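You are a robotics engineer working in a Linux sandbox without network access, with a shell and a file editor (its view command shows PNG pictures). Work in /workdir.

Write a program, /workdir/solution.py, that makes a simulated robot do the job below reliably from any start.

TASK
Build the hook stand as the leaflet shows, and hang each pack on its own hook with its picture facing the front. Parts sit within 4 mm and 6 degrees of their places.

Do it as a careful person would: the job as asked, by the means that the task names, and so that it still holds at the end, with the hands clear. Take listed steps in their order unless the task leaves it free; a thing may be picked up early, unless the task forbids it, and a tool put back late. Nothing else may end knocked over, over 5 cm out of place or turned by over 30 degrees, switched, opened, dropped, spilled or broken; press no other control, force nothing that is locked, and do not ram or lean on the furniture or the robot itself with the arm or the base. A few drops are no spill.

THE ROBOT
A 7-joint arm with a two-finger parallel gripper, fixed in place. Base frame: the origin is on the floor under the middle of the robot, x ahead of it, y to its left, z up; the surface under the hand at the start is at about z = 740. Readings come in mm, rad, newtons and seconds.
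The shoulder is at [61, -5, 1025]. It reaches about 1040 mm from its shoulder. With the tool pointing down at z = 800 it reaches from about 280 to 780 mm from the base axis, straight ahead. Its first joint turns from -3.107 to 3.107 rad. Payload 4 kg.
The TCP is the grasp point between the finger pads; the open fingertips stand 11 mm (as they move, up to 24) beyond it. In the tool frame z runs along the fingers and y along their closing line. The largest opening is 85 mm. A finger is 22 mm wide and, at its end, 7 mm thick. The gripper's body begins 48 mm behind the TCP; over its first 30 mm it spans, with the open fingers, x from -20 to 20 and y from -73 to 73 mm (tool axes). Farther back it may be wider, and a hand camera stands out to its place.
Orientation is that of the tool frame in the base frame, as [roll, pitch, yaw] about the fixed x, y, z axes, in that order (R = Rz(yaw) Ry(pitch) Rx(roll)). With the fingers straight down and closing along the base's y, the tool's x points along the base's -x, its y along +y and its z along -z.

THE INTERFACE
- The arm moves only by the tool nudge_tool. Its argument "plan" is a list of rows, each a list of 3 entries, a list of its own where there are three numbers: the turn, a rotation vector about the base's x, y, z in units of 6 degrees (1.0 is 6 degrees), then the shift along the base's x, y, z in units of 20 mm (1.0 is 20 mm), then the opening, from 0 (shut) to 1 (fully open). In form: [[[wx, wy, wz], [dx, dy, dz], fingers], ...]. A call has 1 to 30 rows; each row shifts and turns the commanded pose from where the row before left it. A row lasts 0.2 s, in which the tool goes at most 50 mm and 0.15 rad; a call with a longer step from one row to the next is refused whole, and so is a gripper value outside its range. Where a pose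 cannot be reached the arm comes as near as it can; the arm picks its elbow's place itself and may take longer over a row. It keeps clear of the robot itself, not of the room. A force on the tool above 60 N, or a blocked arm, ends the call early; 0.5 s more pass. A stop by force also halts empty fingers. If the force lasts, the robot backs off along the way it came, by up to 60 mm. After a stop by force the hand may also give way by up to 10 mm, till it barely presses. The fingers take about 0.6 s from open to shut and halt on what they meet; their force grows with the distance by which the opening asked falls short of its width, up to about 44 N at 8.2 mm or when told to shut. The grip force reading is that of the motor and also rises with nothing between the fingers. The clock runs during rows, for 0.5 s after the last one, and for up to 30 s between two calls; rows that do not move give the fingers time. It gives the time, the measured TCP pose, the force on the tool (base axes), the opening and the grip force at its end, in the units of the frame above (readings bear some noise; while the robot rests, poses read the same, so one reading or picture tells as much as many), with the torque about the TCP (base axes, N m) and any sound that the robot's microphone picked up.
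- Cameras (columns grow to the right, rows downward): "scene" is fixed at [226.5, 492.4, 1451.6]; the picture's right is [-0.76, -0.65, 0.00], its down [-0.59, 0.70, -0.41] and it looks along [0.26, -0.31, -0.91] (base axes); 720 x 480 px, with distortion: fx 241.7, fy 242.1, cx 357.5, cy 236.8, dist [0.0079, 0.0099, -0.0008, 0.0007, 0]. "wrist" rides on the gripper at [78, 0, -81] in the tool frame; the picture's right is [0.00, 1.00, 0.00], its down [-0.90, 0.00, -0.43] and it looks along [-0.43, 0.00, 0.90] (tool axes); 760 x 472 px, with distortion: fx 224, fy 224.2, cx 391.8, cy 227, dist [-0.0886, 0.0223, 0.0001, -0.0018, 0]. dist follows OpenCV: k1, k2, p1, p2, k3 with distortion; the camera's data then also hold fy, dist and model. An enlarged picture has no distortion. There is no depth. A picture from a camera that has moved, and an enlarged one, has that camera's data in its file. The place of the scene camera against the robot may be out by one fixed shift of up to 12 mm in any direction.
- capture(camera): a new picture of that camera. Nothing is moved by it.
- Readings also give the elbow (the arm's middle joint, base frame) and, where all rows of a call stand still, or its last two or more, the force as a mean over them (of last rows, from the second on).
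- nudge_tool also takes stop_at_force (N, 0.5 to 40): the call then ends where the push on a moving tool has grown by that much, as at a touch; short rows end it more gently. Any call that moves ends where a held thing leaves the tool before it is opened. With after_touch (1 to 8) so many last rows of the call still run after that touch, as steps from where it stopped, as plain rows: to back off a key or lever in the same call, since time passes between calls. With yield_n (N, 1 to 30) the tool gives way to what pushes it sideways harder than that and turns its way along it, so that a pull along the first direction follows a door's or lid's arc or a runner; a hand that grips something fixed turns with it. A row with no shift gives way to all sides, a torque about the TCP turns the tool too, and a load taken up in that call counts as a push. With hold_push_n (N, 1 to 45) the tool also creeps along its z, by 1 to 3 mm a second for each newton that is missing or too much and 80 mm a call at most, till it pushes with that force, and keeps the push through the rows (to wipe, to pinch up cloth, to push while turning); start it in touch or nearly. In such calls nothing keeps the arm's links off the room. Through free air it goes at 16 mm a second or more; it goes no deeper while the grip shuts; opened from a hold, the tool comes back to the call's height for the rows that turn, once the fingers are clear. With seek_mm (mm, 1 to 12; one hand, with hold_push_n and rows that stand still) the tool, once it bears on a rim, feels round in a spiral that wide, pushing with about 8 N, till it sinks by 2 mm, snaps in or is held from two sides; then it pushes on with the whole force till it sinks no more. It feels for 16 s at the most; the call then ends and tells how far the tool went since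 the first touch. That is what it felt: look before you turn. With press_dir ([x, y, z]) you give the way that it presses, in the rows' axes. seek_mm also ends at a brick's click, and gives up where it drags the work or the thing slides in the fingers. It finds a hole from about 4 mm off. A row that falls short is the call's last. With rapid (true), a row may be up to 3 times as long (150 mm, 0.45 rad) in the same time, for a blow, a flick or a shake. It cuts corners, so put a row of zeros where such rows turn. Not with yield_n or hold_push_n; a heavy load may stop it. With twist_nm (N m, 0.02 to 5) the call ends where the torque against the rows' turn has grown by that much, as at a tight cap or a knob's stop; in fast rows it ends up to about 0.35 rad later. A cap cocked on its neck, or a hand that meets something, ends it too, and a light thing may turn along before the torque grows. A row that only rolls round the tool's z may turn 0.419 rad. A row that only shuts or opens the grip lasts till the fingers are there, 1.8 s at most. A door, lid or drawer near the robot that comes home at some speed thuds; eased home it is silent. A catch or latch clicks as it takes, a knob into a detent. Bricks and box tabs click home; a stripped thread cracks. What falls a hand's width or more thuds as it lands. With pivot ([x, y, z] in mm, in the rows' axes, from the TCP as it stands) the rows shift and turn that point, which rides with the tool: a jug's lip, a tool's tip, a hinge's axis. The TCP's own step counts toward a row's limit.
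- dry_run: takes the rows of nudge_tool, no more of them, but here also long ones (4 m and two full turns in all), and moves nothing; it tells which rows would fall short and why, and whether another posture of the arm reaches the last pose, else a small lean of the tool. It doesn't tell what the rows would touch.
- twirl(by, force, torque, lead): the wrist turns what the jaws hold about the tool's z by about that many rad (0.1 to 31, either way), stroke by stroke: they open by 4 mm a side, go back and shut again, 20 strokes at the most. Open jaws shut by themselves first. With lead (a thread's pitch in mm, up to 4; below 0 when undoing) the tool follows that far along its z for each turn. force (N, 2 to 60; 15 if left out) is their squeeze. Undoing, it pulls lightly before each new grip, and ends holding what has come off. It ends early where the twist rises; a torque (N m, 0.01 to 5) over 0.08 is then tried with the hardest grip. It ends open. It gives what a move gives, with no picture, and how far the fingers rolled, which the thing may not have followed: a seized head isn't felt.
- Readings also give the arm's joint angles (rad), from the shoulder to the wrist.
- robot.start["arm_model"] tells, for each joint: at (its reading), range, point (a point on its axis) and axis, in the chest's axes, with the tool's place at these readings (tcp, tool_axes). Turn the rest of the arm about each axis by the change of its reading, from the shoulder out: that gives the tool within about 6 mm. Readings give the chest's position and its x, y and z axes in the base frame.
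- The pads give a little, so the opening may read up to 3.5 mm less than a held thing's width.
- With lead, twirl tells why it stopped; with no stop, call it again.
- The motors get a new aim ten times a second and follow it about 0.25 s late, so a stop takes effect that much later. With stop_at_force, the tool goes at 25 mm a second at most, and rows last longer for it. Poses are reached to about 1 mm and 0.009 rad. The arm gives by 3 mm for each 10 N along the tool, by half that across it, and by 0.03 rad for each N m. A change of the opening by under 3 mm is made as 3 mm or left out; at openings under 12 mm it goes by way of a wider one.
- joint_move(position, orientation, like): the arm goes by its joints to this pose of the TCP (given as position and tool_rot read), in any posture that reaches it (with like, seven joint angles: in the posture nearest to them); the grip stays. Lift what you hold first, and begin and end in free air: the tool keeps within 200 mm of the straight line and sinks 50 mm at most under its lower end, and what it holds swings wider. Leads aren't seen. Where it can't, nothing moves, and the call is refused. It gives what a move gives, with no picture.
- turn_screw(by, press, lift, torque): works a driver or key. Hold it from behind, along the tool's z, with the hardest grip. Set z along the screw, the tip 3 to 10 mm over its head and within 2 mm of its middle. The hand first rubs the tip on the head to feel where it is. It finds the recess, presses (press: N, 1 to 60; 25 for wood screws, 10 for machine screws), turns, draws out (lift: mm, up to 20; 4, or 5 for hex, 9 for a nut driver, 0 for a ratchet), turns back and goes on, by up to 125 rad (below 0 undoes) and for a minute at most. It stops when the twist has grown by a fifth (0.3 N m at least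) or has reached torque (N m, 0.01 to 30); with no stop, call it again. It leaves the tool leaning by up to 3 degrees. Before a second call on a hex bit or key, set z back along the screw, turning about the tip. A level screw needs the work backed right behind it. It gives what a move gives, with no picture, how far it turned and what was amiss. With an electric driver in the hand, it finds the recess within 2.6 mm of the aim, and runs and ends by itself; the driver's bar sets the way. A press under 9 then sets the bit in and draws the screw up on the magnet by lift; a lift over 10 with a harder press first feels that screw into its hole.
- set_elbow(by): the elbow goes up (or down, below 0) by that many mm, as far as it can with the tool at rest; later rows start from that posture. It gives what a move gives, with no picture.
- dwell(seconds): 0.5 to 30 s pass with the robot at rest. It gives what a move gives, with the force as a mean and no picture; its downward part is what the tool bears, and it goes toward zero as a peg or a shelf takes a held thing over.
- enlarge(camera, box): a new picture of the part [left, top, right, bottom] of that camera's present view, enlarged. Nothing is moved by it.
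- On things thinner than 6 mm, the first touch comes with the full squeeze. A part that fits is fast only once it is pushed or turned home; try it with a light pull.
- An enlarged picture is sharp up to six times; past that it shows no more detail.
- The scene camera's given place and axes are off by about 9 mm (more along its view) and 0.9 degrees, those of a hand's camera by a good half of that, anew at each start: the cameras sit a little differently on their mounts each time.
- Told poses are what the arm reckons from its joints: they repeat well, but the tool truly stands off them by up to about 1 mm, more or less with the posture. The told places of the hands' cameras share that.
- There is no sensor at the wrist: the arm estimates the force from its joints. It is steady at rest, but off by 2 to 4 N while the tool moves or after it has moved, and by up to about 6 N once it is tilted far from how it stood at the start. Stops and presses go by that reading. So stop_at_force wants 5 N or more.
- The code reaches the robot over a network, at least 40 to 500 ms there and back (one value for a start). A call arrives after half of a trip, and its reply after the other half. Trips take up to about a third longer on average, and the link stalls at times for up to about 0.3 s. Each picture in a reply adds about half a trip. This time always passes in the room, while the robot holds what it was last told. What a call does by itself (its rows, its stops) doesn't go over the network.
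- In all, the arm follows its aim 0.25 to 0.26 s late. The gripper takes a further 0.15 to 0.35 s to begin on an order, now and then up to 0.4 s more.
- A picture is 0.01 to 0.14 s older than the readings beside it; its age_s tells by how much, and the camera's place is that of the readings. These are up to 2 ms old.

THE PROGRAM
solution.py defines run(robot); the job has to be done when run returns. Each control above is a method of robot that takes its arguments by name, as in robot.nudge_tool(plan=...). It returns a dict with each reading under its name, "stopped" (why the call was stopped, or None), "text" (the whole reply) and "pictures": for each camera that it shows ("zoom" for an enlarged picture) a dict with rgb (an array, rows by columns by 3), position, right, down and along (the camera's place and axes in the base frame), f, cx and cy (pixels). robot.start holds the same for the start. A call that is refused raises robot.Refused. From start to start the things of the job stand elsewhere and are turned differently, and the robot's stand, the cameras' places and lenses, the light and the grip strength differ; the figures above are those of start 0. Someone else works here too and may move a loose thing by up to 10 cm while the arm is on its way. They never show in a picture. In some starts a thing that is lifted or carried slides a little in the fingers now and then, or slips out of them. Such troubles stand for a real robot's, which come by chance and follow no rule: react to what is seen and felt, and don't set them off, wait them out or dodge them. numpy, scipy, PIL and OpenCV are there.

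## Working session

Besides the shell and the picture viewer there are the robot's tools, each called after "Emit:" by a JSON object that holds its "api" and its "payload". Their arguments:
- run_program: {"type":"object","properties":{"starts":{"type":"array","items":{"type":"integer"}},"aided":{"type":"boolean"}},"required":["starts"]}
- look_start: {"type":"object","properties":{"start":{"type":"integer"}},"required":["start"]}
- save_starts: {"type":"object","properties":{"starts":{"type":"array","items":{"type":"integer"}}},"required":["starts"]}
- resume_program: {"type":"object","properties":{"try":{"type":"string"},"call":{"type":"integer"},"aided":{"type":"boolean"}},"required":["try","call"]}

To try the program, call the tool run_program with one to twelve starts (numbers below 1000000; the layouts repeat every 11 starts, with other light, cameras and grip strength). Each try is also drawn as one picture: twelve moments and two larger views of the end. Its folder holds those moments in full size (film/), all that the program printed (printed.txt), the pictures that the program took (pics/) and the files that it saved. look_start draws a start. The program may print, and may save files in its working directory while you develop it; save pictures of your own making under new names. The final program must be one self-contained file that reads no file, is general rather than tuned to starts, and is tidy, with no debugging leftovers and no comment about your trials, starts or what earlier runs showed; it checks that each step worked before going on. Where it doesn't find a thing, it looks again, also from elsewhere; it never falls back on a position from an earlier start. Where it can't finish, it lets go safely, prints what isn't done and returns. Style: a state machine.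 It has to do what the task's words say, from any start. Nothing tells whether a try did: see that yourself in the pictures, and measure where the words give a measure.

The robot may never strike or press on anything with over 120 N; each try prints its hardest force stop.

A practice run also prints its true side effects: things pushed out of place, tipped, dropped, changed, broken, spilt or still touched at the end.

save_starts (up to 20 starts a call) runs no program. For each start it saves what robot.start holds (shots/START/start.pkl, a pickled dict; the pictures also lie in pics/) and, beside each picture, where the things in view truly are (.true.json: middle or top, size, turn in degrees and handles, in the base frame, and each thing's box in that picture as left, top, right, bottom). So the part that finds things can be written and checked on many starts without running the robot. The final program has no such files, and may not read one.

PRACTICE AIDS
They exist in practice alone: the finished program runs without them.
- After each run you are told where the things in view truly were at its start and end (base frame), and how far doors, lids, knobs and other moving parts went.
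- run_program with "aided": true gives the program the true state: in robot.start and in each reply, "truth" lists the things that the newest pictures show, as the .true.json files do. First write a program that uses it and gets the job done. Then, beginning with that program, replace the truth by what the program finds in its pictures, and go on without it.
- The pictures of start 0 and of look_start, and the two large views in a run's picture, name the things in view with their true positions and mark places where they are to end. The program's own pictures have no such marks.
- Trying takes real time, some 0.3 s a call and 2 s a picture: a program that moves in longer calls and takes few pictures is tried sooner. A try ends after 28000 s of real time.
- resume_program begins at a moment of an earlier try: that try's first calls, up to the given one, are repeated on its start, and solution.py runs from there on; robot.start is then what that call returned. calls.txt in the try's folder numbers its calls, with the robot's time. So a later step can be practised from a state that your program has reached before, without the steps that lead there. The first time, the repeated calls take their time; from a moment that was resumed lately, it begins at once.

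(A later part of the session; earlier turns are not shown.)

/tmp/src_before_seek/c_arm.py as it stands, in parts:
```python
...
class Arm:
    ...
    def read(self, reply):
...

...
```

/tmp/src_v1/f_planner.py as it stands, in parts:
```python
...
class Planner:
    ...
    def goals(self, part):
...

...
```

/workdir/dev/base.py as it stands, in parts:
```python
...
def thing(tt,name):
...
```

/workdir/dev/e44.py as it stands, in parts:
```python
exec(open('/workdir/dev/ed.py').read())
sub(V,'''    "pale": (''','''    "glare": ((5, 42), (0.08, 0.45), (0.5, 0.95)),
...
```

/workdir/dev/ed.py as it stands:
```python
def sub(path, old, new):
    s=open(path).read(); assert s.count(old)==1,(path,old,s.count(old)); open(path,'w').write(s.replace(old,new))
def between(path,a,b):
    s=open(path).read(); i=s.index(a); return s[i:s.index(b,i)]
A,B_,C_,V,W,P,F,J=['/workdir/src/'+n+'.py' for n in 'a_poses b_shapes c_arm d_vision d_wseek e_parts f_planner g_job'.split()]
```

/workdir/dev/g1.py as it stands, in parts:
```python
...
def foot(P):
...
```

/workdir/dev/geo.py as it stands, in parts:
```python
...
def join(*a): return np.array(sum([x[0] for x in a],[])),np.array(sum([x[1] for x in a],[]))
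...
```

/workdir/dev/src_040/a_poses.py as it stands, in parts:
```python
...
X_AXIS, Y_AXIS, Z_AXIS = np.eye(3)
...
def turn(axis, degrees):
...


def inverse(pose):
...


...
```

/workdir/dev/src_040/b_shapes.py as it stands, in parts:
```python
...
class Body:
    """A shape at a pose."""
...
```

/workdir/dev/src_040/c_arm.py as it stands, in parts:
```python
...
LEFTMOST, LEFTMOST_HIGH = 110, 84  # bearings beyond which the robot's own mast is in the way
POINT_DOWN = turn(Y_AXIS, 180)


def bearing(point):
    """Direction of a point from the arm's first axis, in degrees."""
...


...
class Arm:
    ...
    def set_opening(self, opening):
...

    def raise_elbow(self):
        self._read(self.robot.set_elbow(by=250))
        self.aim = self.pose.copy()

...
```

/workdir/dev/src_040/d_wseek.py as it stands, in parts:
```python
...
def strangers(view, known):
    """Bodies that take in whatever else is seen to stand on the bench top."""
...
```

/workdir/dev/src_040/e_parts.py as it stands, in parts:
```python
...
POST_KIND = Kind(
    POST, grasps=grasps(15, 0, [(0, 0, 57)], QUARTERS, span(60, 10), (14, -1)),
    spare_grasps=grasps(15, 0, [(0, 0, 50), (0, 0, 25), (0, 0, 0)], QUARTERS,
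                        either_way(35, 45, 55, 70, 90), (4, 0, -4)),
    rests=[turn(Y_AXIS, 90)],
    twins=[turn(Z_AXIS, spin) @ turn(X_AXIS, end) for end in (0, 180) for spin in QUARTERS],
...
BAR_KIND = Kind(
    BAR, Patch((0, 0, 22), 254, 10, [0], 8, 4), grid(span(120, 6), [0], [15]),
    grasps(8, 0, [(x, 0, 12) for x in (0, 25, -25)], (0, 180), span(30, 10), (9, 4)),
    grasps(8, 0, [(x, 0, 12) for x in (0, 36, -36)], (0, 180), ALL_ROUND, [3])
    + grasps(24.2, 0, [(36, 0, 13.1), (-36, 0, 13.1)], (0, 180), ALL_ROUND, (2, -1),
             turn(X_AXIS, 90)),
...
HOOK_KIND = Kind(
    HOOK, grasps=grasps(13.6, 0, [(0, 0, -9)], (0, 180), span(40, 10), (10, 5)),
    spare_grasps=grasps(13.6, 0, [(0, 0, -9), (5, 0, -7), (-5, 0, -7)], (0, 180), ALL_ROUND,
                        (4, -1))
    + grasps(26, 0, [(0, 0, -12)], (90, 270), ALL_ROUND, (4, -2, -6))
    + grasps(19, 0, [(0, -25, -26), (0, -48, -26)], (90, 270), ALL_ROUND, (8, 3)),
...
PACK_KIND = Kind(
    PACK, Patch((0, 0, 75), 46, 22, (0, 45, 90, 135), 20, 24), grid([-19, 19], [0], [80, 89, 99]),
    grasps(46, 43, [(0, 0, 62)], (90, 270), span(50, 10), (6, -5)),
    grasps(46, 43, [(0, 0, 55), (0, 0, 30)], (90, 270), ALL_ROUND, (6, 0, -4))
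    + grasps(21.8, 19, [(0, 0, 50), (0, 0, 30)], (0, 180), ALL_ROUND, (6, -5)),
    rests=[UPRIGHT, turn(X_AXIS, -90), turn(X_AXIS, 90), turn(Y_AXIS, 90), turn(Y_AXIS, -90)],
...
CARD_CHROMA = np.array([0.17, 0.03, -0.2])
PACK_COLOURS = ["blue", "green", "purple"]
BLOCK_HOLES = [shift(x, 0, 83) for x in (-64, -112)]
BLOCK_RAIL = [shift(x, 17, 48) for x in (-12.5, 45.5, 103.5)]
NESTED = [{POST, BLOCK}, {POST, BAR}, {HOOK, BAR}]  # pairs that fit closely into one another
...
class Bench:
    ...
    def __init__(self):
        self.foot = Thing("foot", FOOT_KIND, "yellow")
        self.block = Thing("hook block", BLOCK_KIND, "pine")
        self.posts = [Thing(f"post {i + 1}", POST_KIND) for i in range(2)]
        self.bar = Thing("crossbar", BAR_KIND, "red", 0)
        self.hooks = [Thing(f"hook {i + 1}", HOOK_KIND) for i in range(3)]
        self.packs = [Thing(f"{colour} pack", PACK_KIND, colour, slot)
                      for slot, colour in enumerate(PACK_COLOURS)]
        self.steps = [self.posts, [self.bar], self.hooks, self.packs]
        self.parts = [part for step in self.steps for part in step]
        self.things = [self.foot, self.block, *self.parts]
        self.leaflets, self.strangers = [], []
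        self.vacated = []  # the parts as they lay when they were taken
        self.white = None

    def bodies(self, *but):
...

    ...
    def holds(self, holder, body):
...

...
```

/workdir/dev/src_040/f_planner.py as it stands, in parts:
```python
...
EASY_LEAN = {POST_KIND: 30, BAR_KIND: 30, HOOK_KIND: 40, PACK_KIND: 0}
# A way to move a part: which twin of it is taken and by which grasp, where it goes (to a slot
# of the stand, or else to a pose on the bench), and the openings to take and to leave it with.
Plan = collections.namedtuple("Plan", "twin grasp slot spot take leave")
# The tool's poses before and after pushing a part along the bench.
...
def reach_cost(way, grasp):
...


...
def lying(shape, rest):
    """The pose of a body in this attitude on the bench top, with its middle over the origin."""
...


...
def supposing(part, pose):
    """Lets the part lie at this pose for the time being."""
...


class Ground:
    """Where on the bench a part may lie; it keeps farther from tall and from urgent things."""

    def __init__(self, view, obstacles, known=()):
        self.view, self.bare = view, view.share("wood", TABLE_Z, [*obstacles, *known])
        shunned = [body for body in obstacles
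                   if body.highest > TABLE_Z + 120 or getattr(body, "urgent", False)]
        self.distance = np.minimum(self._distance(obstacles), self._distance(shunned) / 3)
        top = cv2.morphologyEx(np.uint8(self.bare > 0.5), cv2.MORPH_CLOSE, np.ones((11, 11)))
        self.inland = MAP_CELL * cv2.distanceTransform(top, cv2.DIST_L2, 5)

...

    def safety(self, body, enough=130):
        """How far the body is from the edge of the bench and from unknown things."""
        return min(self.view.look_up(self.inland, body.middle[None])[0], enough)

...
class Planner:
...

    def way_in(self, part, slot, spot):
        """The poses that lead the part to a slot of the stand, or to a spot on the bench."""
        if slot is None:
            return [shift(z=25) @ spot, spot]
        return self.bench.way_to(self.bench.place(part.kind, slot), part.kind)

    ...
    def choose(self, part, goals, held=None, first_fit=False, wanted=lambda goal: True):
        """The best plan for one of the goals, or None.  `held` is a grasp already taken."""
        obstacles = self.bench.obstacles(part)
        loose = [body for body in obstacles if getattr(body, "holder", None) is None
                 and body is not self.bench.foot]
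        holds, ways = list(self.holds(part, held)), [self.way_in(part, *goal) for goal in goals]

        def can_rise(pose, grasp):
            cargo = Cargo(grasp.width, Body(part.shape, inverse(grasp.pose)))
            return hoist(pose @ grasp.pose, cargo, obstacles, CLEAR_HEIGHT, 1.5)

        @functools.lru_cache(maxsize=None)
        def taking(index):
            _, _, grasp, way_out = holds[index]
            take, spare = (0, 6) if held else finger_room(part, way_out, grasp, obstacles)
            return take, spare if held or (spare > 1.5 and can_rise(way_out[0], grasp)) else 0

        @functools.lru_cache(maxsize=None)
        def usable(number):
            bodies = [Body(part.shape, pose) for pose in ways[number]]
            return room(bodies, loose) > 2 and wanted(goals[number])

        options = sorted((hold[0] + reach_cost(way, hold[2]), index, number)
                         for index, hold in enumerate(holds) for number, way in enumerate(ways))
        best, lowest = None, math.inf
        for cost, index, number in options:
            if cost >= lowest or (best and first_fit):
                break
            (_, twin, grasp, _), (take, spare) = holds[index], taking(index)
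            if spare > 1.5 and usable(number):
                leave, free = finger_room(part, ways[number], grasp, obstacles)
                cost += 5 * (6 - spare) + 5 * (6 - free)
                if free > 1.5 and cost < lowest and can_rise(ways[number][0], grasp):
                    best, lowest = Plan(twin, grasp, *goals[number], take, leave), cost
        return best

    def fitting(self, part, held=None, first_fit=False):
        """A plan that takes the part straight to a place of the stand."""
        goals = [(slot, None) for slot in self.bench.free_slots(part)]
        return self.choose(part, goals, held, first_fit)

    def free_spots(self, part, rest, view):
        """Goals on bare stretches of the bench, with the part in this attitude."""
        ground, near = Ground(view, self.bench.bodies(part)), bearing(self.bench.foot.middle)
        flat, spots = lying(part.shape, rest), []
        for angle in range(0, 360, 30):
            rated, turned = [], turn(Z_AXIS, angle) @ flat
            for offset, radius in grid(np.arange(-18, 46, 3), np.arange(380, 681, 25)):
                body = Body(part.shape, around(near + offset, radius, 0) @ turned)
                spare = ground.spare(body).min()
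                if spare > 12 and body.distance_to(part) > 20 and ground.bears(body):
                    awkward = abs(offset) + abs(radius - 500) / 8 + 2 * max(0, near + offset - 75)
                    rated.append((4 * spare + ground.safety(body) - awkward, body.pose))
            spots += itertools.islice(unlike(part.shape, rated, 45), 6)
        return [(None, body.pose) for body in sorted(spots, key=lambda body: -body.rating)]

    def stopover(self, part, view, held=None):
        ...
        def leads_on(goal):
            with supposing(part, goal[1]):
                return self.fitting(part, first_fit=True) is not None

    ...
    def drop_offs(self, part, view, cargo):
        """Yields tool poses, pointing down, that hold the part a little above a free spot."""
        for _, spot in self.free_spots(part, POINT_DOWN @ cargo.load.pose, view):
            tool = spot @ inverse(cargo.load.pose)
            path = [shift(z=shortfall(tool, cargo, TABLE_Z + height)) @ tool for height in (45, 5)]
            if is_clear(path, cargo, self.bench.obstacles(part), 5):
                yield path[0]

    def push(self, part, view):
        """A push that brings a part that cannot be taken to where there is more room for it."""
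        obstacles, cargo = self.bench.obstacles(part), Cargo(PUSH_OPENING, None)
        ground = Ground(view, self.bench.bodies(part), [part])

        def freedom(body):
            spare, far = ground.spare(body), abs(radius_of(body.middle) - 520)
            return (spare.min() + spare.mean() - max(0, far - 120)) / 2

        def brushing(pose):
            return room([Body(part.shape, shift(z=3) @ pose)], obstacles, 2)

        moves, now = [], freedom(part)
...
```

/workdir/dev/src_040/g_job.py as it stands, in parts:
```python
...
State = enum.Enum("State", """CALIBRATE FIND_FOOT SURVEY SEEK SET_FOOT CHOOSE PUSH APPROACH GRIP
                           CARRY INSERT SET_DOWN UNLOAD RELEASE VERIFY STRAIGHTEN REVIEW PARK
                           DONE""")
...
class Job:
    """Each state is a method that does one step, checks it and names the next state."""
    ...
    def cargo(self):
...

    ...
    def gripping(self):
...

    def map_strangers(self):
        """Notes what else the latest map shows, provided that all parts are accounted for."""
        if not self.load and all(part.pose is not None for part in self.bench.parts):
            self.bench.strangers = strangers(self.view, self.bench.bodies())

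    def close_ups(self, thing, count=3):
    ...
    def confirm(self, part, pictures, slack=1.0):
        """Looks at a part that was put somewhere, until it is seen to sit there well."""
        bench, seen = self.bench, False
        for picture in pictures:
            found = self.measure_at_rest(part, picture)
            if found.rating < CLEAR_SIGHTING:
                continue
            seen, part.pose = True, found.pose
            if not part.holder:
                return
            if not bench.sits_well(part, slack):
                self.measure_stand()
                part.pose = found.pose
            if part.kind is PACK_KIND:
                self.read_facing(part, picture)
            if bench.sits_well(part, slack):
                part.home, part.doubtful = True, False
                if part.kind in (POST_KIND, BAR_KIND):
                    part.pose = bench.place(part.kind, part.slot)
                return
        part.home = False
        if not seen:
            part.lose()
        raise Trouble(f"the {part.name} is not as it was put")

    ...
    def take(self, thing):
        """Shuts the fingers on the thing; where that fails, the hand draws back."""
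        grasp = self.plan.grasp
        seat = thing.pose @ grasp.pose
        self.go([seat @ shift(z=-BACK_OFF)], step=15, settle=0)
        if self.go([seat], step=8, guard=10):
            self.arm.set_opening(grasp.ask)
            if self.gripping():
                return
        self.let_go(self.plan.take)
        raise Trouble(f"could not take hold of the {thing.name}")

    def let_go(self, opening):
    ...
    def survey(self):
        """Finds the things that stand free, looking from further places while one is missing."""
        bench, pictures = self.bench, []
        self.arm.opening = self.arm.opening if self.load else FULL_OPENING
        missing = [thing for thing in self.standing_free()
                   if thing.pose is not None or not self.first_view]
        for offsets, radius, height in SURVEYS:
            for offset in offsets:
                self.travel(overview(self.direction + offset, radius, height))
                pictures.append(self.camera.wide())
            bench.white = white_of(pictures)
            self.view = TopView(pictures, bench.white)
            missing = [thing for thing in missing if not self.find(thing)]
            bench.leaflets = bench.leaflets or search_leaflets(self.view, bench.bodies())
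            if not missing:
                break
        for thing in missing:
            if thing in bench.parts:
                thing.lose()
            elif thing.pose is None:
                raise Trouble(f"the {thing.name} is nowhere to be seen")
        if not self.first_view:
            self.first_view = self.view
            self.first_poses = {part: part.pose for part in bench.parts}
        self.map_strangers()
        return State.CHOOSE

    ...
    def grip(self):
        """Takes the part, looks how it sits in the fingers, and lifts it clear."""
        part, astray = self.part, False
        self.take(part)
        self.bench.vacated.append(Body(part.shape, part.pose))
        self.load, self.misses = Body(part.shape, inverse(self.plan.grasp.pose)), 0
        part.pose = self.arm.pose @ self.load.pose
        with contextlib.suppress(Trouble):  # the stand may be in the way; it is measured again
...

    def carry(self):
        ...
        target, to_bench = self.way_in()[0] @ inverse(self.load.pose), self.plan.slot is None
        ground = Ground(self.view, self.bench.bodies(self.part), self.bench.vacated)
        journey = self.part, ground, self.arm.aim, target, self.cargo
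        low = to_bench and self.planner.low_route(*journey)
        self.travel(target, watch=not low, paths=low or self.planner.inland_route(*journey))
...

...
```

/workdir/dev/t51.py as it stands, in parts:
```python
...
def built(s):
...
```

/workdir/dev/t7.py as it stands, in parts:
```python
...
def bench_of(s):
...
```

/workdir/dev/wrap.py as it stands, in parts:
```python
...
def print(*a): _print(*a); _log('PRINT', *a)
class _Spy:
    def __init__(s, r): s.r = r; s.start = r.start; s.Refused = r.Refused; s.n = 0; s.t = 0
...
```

```bash
cd /workdir && export OMP_NUM_THREADS=1 && python3 - <<'E'
exec(open('/workdir/dev/ed.py').read())
# squeeze
sub(C_,'''    def raise_elbow(self):
''','''    def tighten(self, force):
        """Raises a light grip to about this force; small changes go by way of a wider opening."""
        closer = min(PRELOAD * (force / max(self.squeeze, 1) - 1), 3)
        if closer > 0.4:
            for opening in (self.width + 2, self.opening - closer):
                self.set_opening(opening)

    def raise_elbow(self):
''')
sub(C_,'''POINT_DOWN = turn(Y_AXIS, 180)
''','''POINT_DOWN = turn(Y_AXIS, 180)
PRELOAD = 1.8  # how far the fingers' aim lies inside a thing that they hold lightly
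''')
sub(P,'''PACK_COLOURS = ["blue", "green", "purple"]
''','''PACK_COLOURS = ["blue", "green", "purple"]
PACK_SQUEEZE = 12.0  # a force (N) that holds a carton well and does not crush it
''')
sub(J,'''            self.arm.set_opening(grasp.ask)
            if self.gripping():
                return
''','''            self.arm.set_opening(grasp.ask)
            if self.gripping() and thing.kind is PACK_KIND:
                self.arm.tighten(PACK_SQUEEZE)
            if self.gripping():
                return
''')
# nominal places
sub(J,'''                if part.kind in (POST_KIND, BAR_KIND):
''','''                if part.kind is not HOOK_KIND:
''')
# what the map shows
sub(P,'''        self.vacated = []  # the parts as they lay when they were taken
''','''        self.mapped = []  # the parts as they lay when the latest map was made
''')
sub(J,'''    def map_strangers(self):
        """Notes what else the latest map shows, provided that all parts are accounted for."""
        if not self.load and all(part.pose is not None for part in self.bench.parts):
            self.bench.strangers = strangers(self.view, self.bench.bodies())
''','''    def take_stock(self):
        """Notes which parts the latest map shows and, if it shows them all, what else it does."""
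        bench = self.bench
        bench.mapped = [Body(part.shape, part.pose) for part in bench.parts
                        if part.pose is not None and not (self.load and part is self.part)]
        if len(bench.mapped) == len(bench.parts):
            bench.strangers = strangers(self.view, bench.bodies())
''')
s=open(J).read().replace('self.map_strangers()','self.take_stock()'); open(J,'w').write(s)
sub(J,'''        self.bench.vacated.append(Body(part.shape, part.pose))
''','')
sub(J,'''        ground = Ground(self.view, self.bench.bodies(self.part), self.bench.vacated)
        journey = self.part, ground, self.arm.aim, target, self.cargo
''','''        ground = self.planner.ground(self.part, self.view)
        journey = self.part, ground, self.arm.aim, target, self.cargo
''')
sub(F,'''    def __init__(self, view, obstacles, known=()):
''','''    def __init__(self, view, obstacles, known):
''')
sub(F,'''    def way_in(self, part, slot, spot):
''','''    def ground(self, part, view):
        return Ground(view, self.bench.bodies(part), self.bench.mapped)

    def way_in(self, part, slot, spot):
''')
sub(F,'''        ground = Ground(view, self.bench.bodies(part), [part])
''','''        ground = self.ground(part, view)
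''')
sub(F,'''        ground, near = Ground(view, self.bench.bodies(part)), bearing(self.bench.foot.middle)
''','''        ground, near = self.ground(part, view), bearing(self.bench.foot.middle)
''')
# goals with a cost
sub(F,'''# A way to move a part: which twin of it is taken and by which grasp, where it goes (to a slot
# of the stand, or else to a pose on the bench), and the openings to take and to leave it with.
''','''SAFE_INLAND = 130.0  # how far from the edge of the bench a part is safe from rolling off
# Where a part may go: to a slot of the stand, or else to a pose on the bench; with a cost.
Goal = collections.namedtuple("Goal", "slot spot cost")
# A way to move a part: which twin of it is taken and by which grasp, where it goes, and the
# openings to take and to leave it with.
''')
sub(F,"def safety(self, body, enough=130):","def safety(self, body, enough=SAFE_INLAND):")
sub(F,'''        holds, ways = list(self.holds(part, held)), [self.way_in(part, *goal) for goal in goals]
''','''        holds = list(self.holds(part, held))
        ways = [self.way_in(part, goal.slot, goal.spot) for goal in goals]
''')
sub(F,"options = sorted((hold[0] + reach_cost(way, hold[2]), index, number)","options = sorted((hold[0] + goals[number].cost + reach_cost(way, hold[2]), index, number)")
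sub(F,"Plan(twin, grasp, *goals[number], take, leave), cost","Plan(twin, grasp, *goals[number][:2], take, leave), cost")
sub(F,"goals = [(slot, None) for slot in","goals = [Goal(slot, None, 0) for slot in")
sub(F,'''        return [(None, body.pose) for body in sorted(spots, key=lambda body: -body.rating)]
''','''        return [Goal(None, body.pose, 0.7 * (SAFE_INLAND - ground.safety(body)))
                for body in sorted(spots, key=lambda body: -body.rating)]
''')
s=open(F).read().replace('supposing(part, goal[1])','supposing(part, goal.spot)'); open(F,'w').write(s)
sub(F,'''        for _, spot in self.free_spots(part, POINT_DOWN @ cargo.load.pose, view):
            tool = spot @ inverse(cargo.load.pose)
''','''        for goal in self.free_spots(part, POINT_DOWN @ cargo.load.pose, view):
            tool = goal.spot @ inverse(cargo.load.pose)
''')
E
grep -n "vacated\|goal\[1\]" src/*.py dev/wrap.py; awk 'length>100{print FILENAME": "FNR}' src/*.py
sed -i "s#^_src=.*#import os\n_src=''.join(open(f).read() for f in sorted(glob.glob(os.environ.get('SRC','/workdir/src')+'/*.py')))#" dev/lib.py
cat > dev/t52.py <<'E'
exec(open('/workdir/dev/t51.py').read().split("if __name__=='__main__':\n  for s in range(11):\n    B,Pl")[0])
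for s in range(11):
    t0=time.time(); first=[Body(p.shape,p.pose) for p in bench_of(s).bodies()]
    B,Pl=built(s); B.mapped=first; G=Ground(B.view,[],first); line=[]
    job=Job.__new__(Job); job.bench=B; job.planner=Pl; job.view=B.view; job.load=None; job.straightened=True; B.foot.tries=9
    for p in B.parts: p.facing_known=True
    for k in range(9):
        st=job.choose()
        if st is not State.APPROACH: line.append(st.name); break
        part,plan=job.part,job.plan; was=part.middle; part.pose=Pl.way_in(part,plan.slot,plan.spot)[-1]; part.home=plan.slot is not None; part.holder=B.foot if part.home else None
        line.append(part.name[:2]+(f':fit c{plan.grasp.cost:.0f}' if part.home else f':down c{plan.grasp.cost:.0f} safe{G.safety(part,300):.0f} moved{math.dist(was,part.middle):.0f}'))
    print(s,' | '.join(line),f'{time.time()-t0:.0f}s',flush=True)
E
(SRC=/workdir/dev/src_040 python3 dev/t52.py > /tmp/old.txt 2>&1 &  python3 dev/t52.py > /tmp/new.txt 2>&1; wait); echo OLD; cat /tmp/old.txt; echo NEW; cat /tmp/new.txt
```

```text
OLD
0 gr:fit c0 | bl:fit c15 | pu:fit c15 | PARK 1s
1 gr:fit c26 | pu:fit c15 | bl:fit c15 | PARK 1s
2 pu:fit c13 | bl:fit c0 | gr:down c65 safe135 moved396 | gr:fit c15 | PARK 3s
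3 pu:fit c0 | bl:fit c0 | gr:down c0 safe138 moved362 | gr:fit c15 | PARK 1s
4 gr:fit c13 | pu:fit c30 | bl:down c30 safe141 moved172 | bl:fit c15 | PARK 1s
5 gr:fit c0 | bl:fit c15 | pu:fit c15 | PARK 0s
6 gr:fit c10 | bl:fit c15 | pu:fit c15 | PARK 1s
7 pu:fit c0 | bl:fit c0 | gr:down c10 safe132 moved441 | gr:fit c15 | PARK 1s
8 pu:fit c0 | bl:fit c10 | gr:down c30 safe225 moved399 | gr:fit c15 | PARK 1s
9 gr:fit c20 | pu:fit c15 | bl:fit c35 | PARK 1s
10 gr:fit c0 | pu:fit c15 | bl:fit c15 | PARK 0s
NEW
0 gr:fit c0 | bl:fit c15 | pu:fit c15 | PARK 1s
1 gr:fit c26 | pu:fit c15 | bl:fit c15 | PARK 1s
2 pu:fit c13 | bl:fit c0 | gr:down c65 safe135 moved396 | gr:fit c15 | PARK 2s
3 pu:fit c0 | bl:fit c0 | gr:down c0 safe134 moved388 | gr:fit c15 | PARK 1s
4 gr:fit c13 | pu:fit c30 | bl:down c30 safe182 moved135 | bl:fit c15 | PARK 1s
5 gr:fit c0 | bl:fit c15 | pu:fit c15 | PARK 0s
6 gr:fit c10 | bl:fit c15 | pu:fit c15 | PARK 1s
7 pu:fit c0 | bl:fit c0 | gr:down c10 safe132 moved441 | gr:fit c15 | PARK 1s
8 pu:fit c0 | bl:fit c10 | gr:down c30 safe225 moved399 | gr:fit c15 | PARK 1s
9 gr:fit c20 | pu:fit c15 | bl:fit c35 | PARK 1s
10 gr:fit c0 | pu:fit c15 | bl:fit c15 | PARK 0s
```

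```bash
cd /workdir && export OMP_NUM_THREADS=1 && rm -rf /tmp/srcB && cp -r src /tmp/srcB && python3 - <<'E'
exec(open('/workdir/dev/ed.py').read())
F='/tmp/srcB/f_planner.py'
sub(F,'''        flat, spots = lying(part.shape, rest), []
''','''        flat, spots = lying(part.shape, rest), []

        def risk(body):
            return 0.7 * (SAFE_INLAND - ground.safety(body)) + math.dist(body.middle, part.middle) / 8

''')
sub(F,"rated.append((4 * spare + ground.safety(body) - awkward, body.pose))","rated.append((4 * spare - 1.4 * risk(body) - awkward, body.pose))")
sub(F,"Goal(None, body.pose, 0.7 * (SAFE_INLAND - ground.safety(body)))","Goal(None, body.pose, risk(body))")
E
SRC=/tmp/srcB python3 dev/t52.py | grep down
```

```text
2 pu:fit c13 | bl:fit c0 | gr:down c65 safe121 moved158 | gr:fit c15 | PARK 2s
3 pu:fit c0 | bl:fit c0 | gr:down c0 safe128 moved28 | gr:fit c15 | PARK 1s
4 gr:fit c13 | pu:fit c30 | bl:down c30 safe182 moved135 | bl:fit c15 | PARK 1s
7 pu:fit c0 | bl:fit c0 | gr:down c10 safe141 moved104 | gr:fit c15 | PARK 1s
8 pu:fit c0 | bl:fit c10 | gr:down c30 safe123 moved109 | gr:fit c15 | PARK 1s
```

```bash
cd /workdir && ls dev src && wc -l src/*.py && diff /tmp/srcB/f_planner.py src/f_planner.py; grep -n least_squares src/*.py; cmp solution.py dev/cand_040.py && echo same
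```

```text
dev:
P7.pkl
a1.py
a2.py
a3.py
a4.py
b2.py
b3.py
b4.py
base.py
baseline_031.py
bench.py
brief.py
c1.py
c10.py
c2.py
c3.py
c4.py
c5.py
c6.py
c7.py
c8.py
c9.py
caldata.py
cand_036.py
cand_040.py
col.py
cover.pkl
cover.py
covsum.py
covsum.sh
d1.py
d10.py
d11.py
d12.py
d13.py
d14.py
d15.py
d16.py
d17.py
d18.py
d19.py
d2.py
d20.py
d3.py
d4.py
d41.py
d42.py
d43.py
d44.py
d45.py
d46.py
d5.py
d6.py
d7.py
d8.py
d9.py
drops.py
e1.py
e2.py
e3.py
e4.py
e40.py
e41.py
e42.py
e43.py
e44.py
e5.py
e6.py
ed.py
f1.py
fit.py
fit_bar.py
fit_rest.py
g1.py
g2.py
geo.py
lib.py
mk.sh
pics.py
plan_view.py
sheet.py
src_036
src_040
t1.py
t10.py
t11.py
t12.py
t13.py
t2.py
t3.py
t4.py
t40.py
t41.py
t42.py
t5.py
t50.py
t51.py
t52.py
t6.py
t7.py
t8.py
t9.py
wrap.py

src:
a_poses.py
b_shapes.py
c_arm.py
d_vision.py
d_wseek.py
e_parts.py
f_planner.py
g_job.py
   109 src/a_poses.py
   208 src/b_shapes.py
   133 src/c_arm.py
   373 src/d_vision.py
   162 src/d_wseek.py
   351 src/e_parts.py
   534 src/f_planner.py
   680 src/g_job.py
  2550 total
298,301d297
< 
<         def risk(body):
<             return 0.7 * (SAFE_INLAND - ground.safety(body)) + math.dist(body.middle, part.middle) / 8
< 
309c305
<                     rated.append((4 * spare - 1.4 * risk(body) - awkward, body.pose))
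---
>                     rated.append((4 * spare + ground.safety(body) - awkward, body.pose))
311c307
<         return [Goal(None, body.pose, risk(body))
---
>         return [Goal(None, body.pose, 0.7 * (SAFE_INLAND - ground.safety(body)))
src/a_poses.py:17:from scipy.optimize import least_squares
same
```

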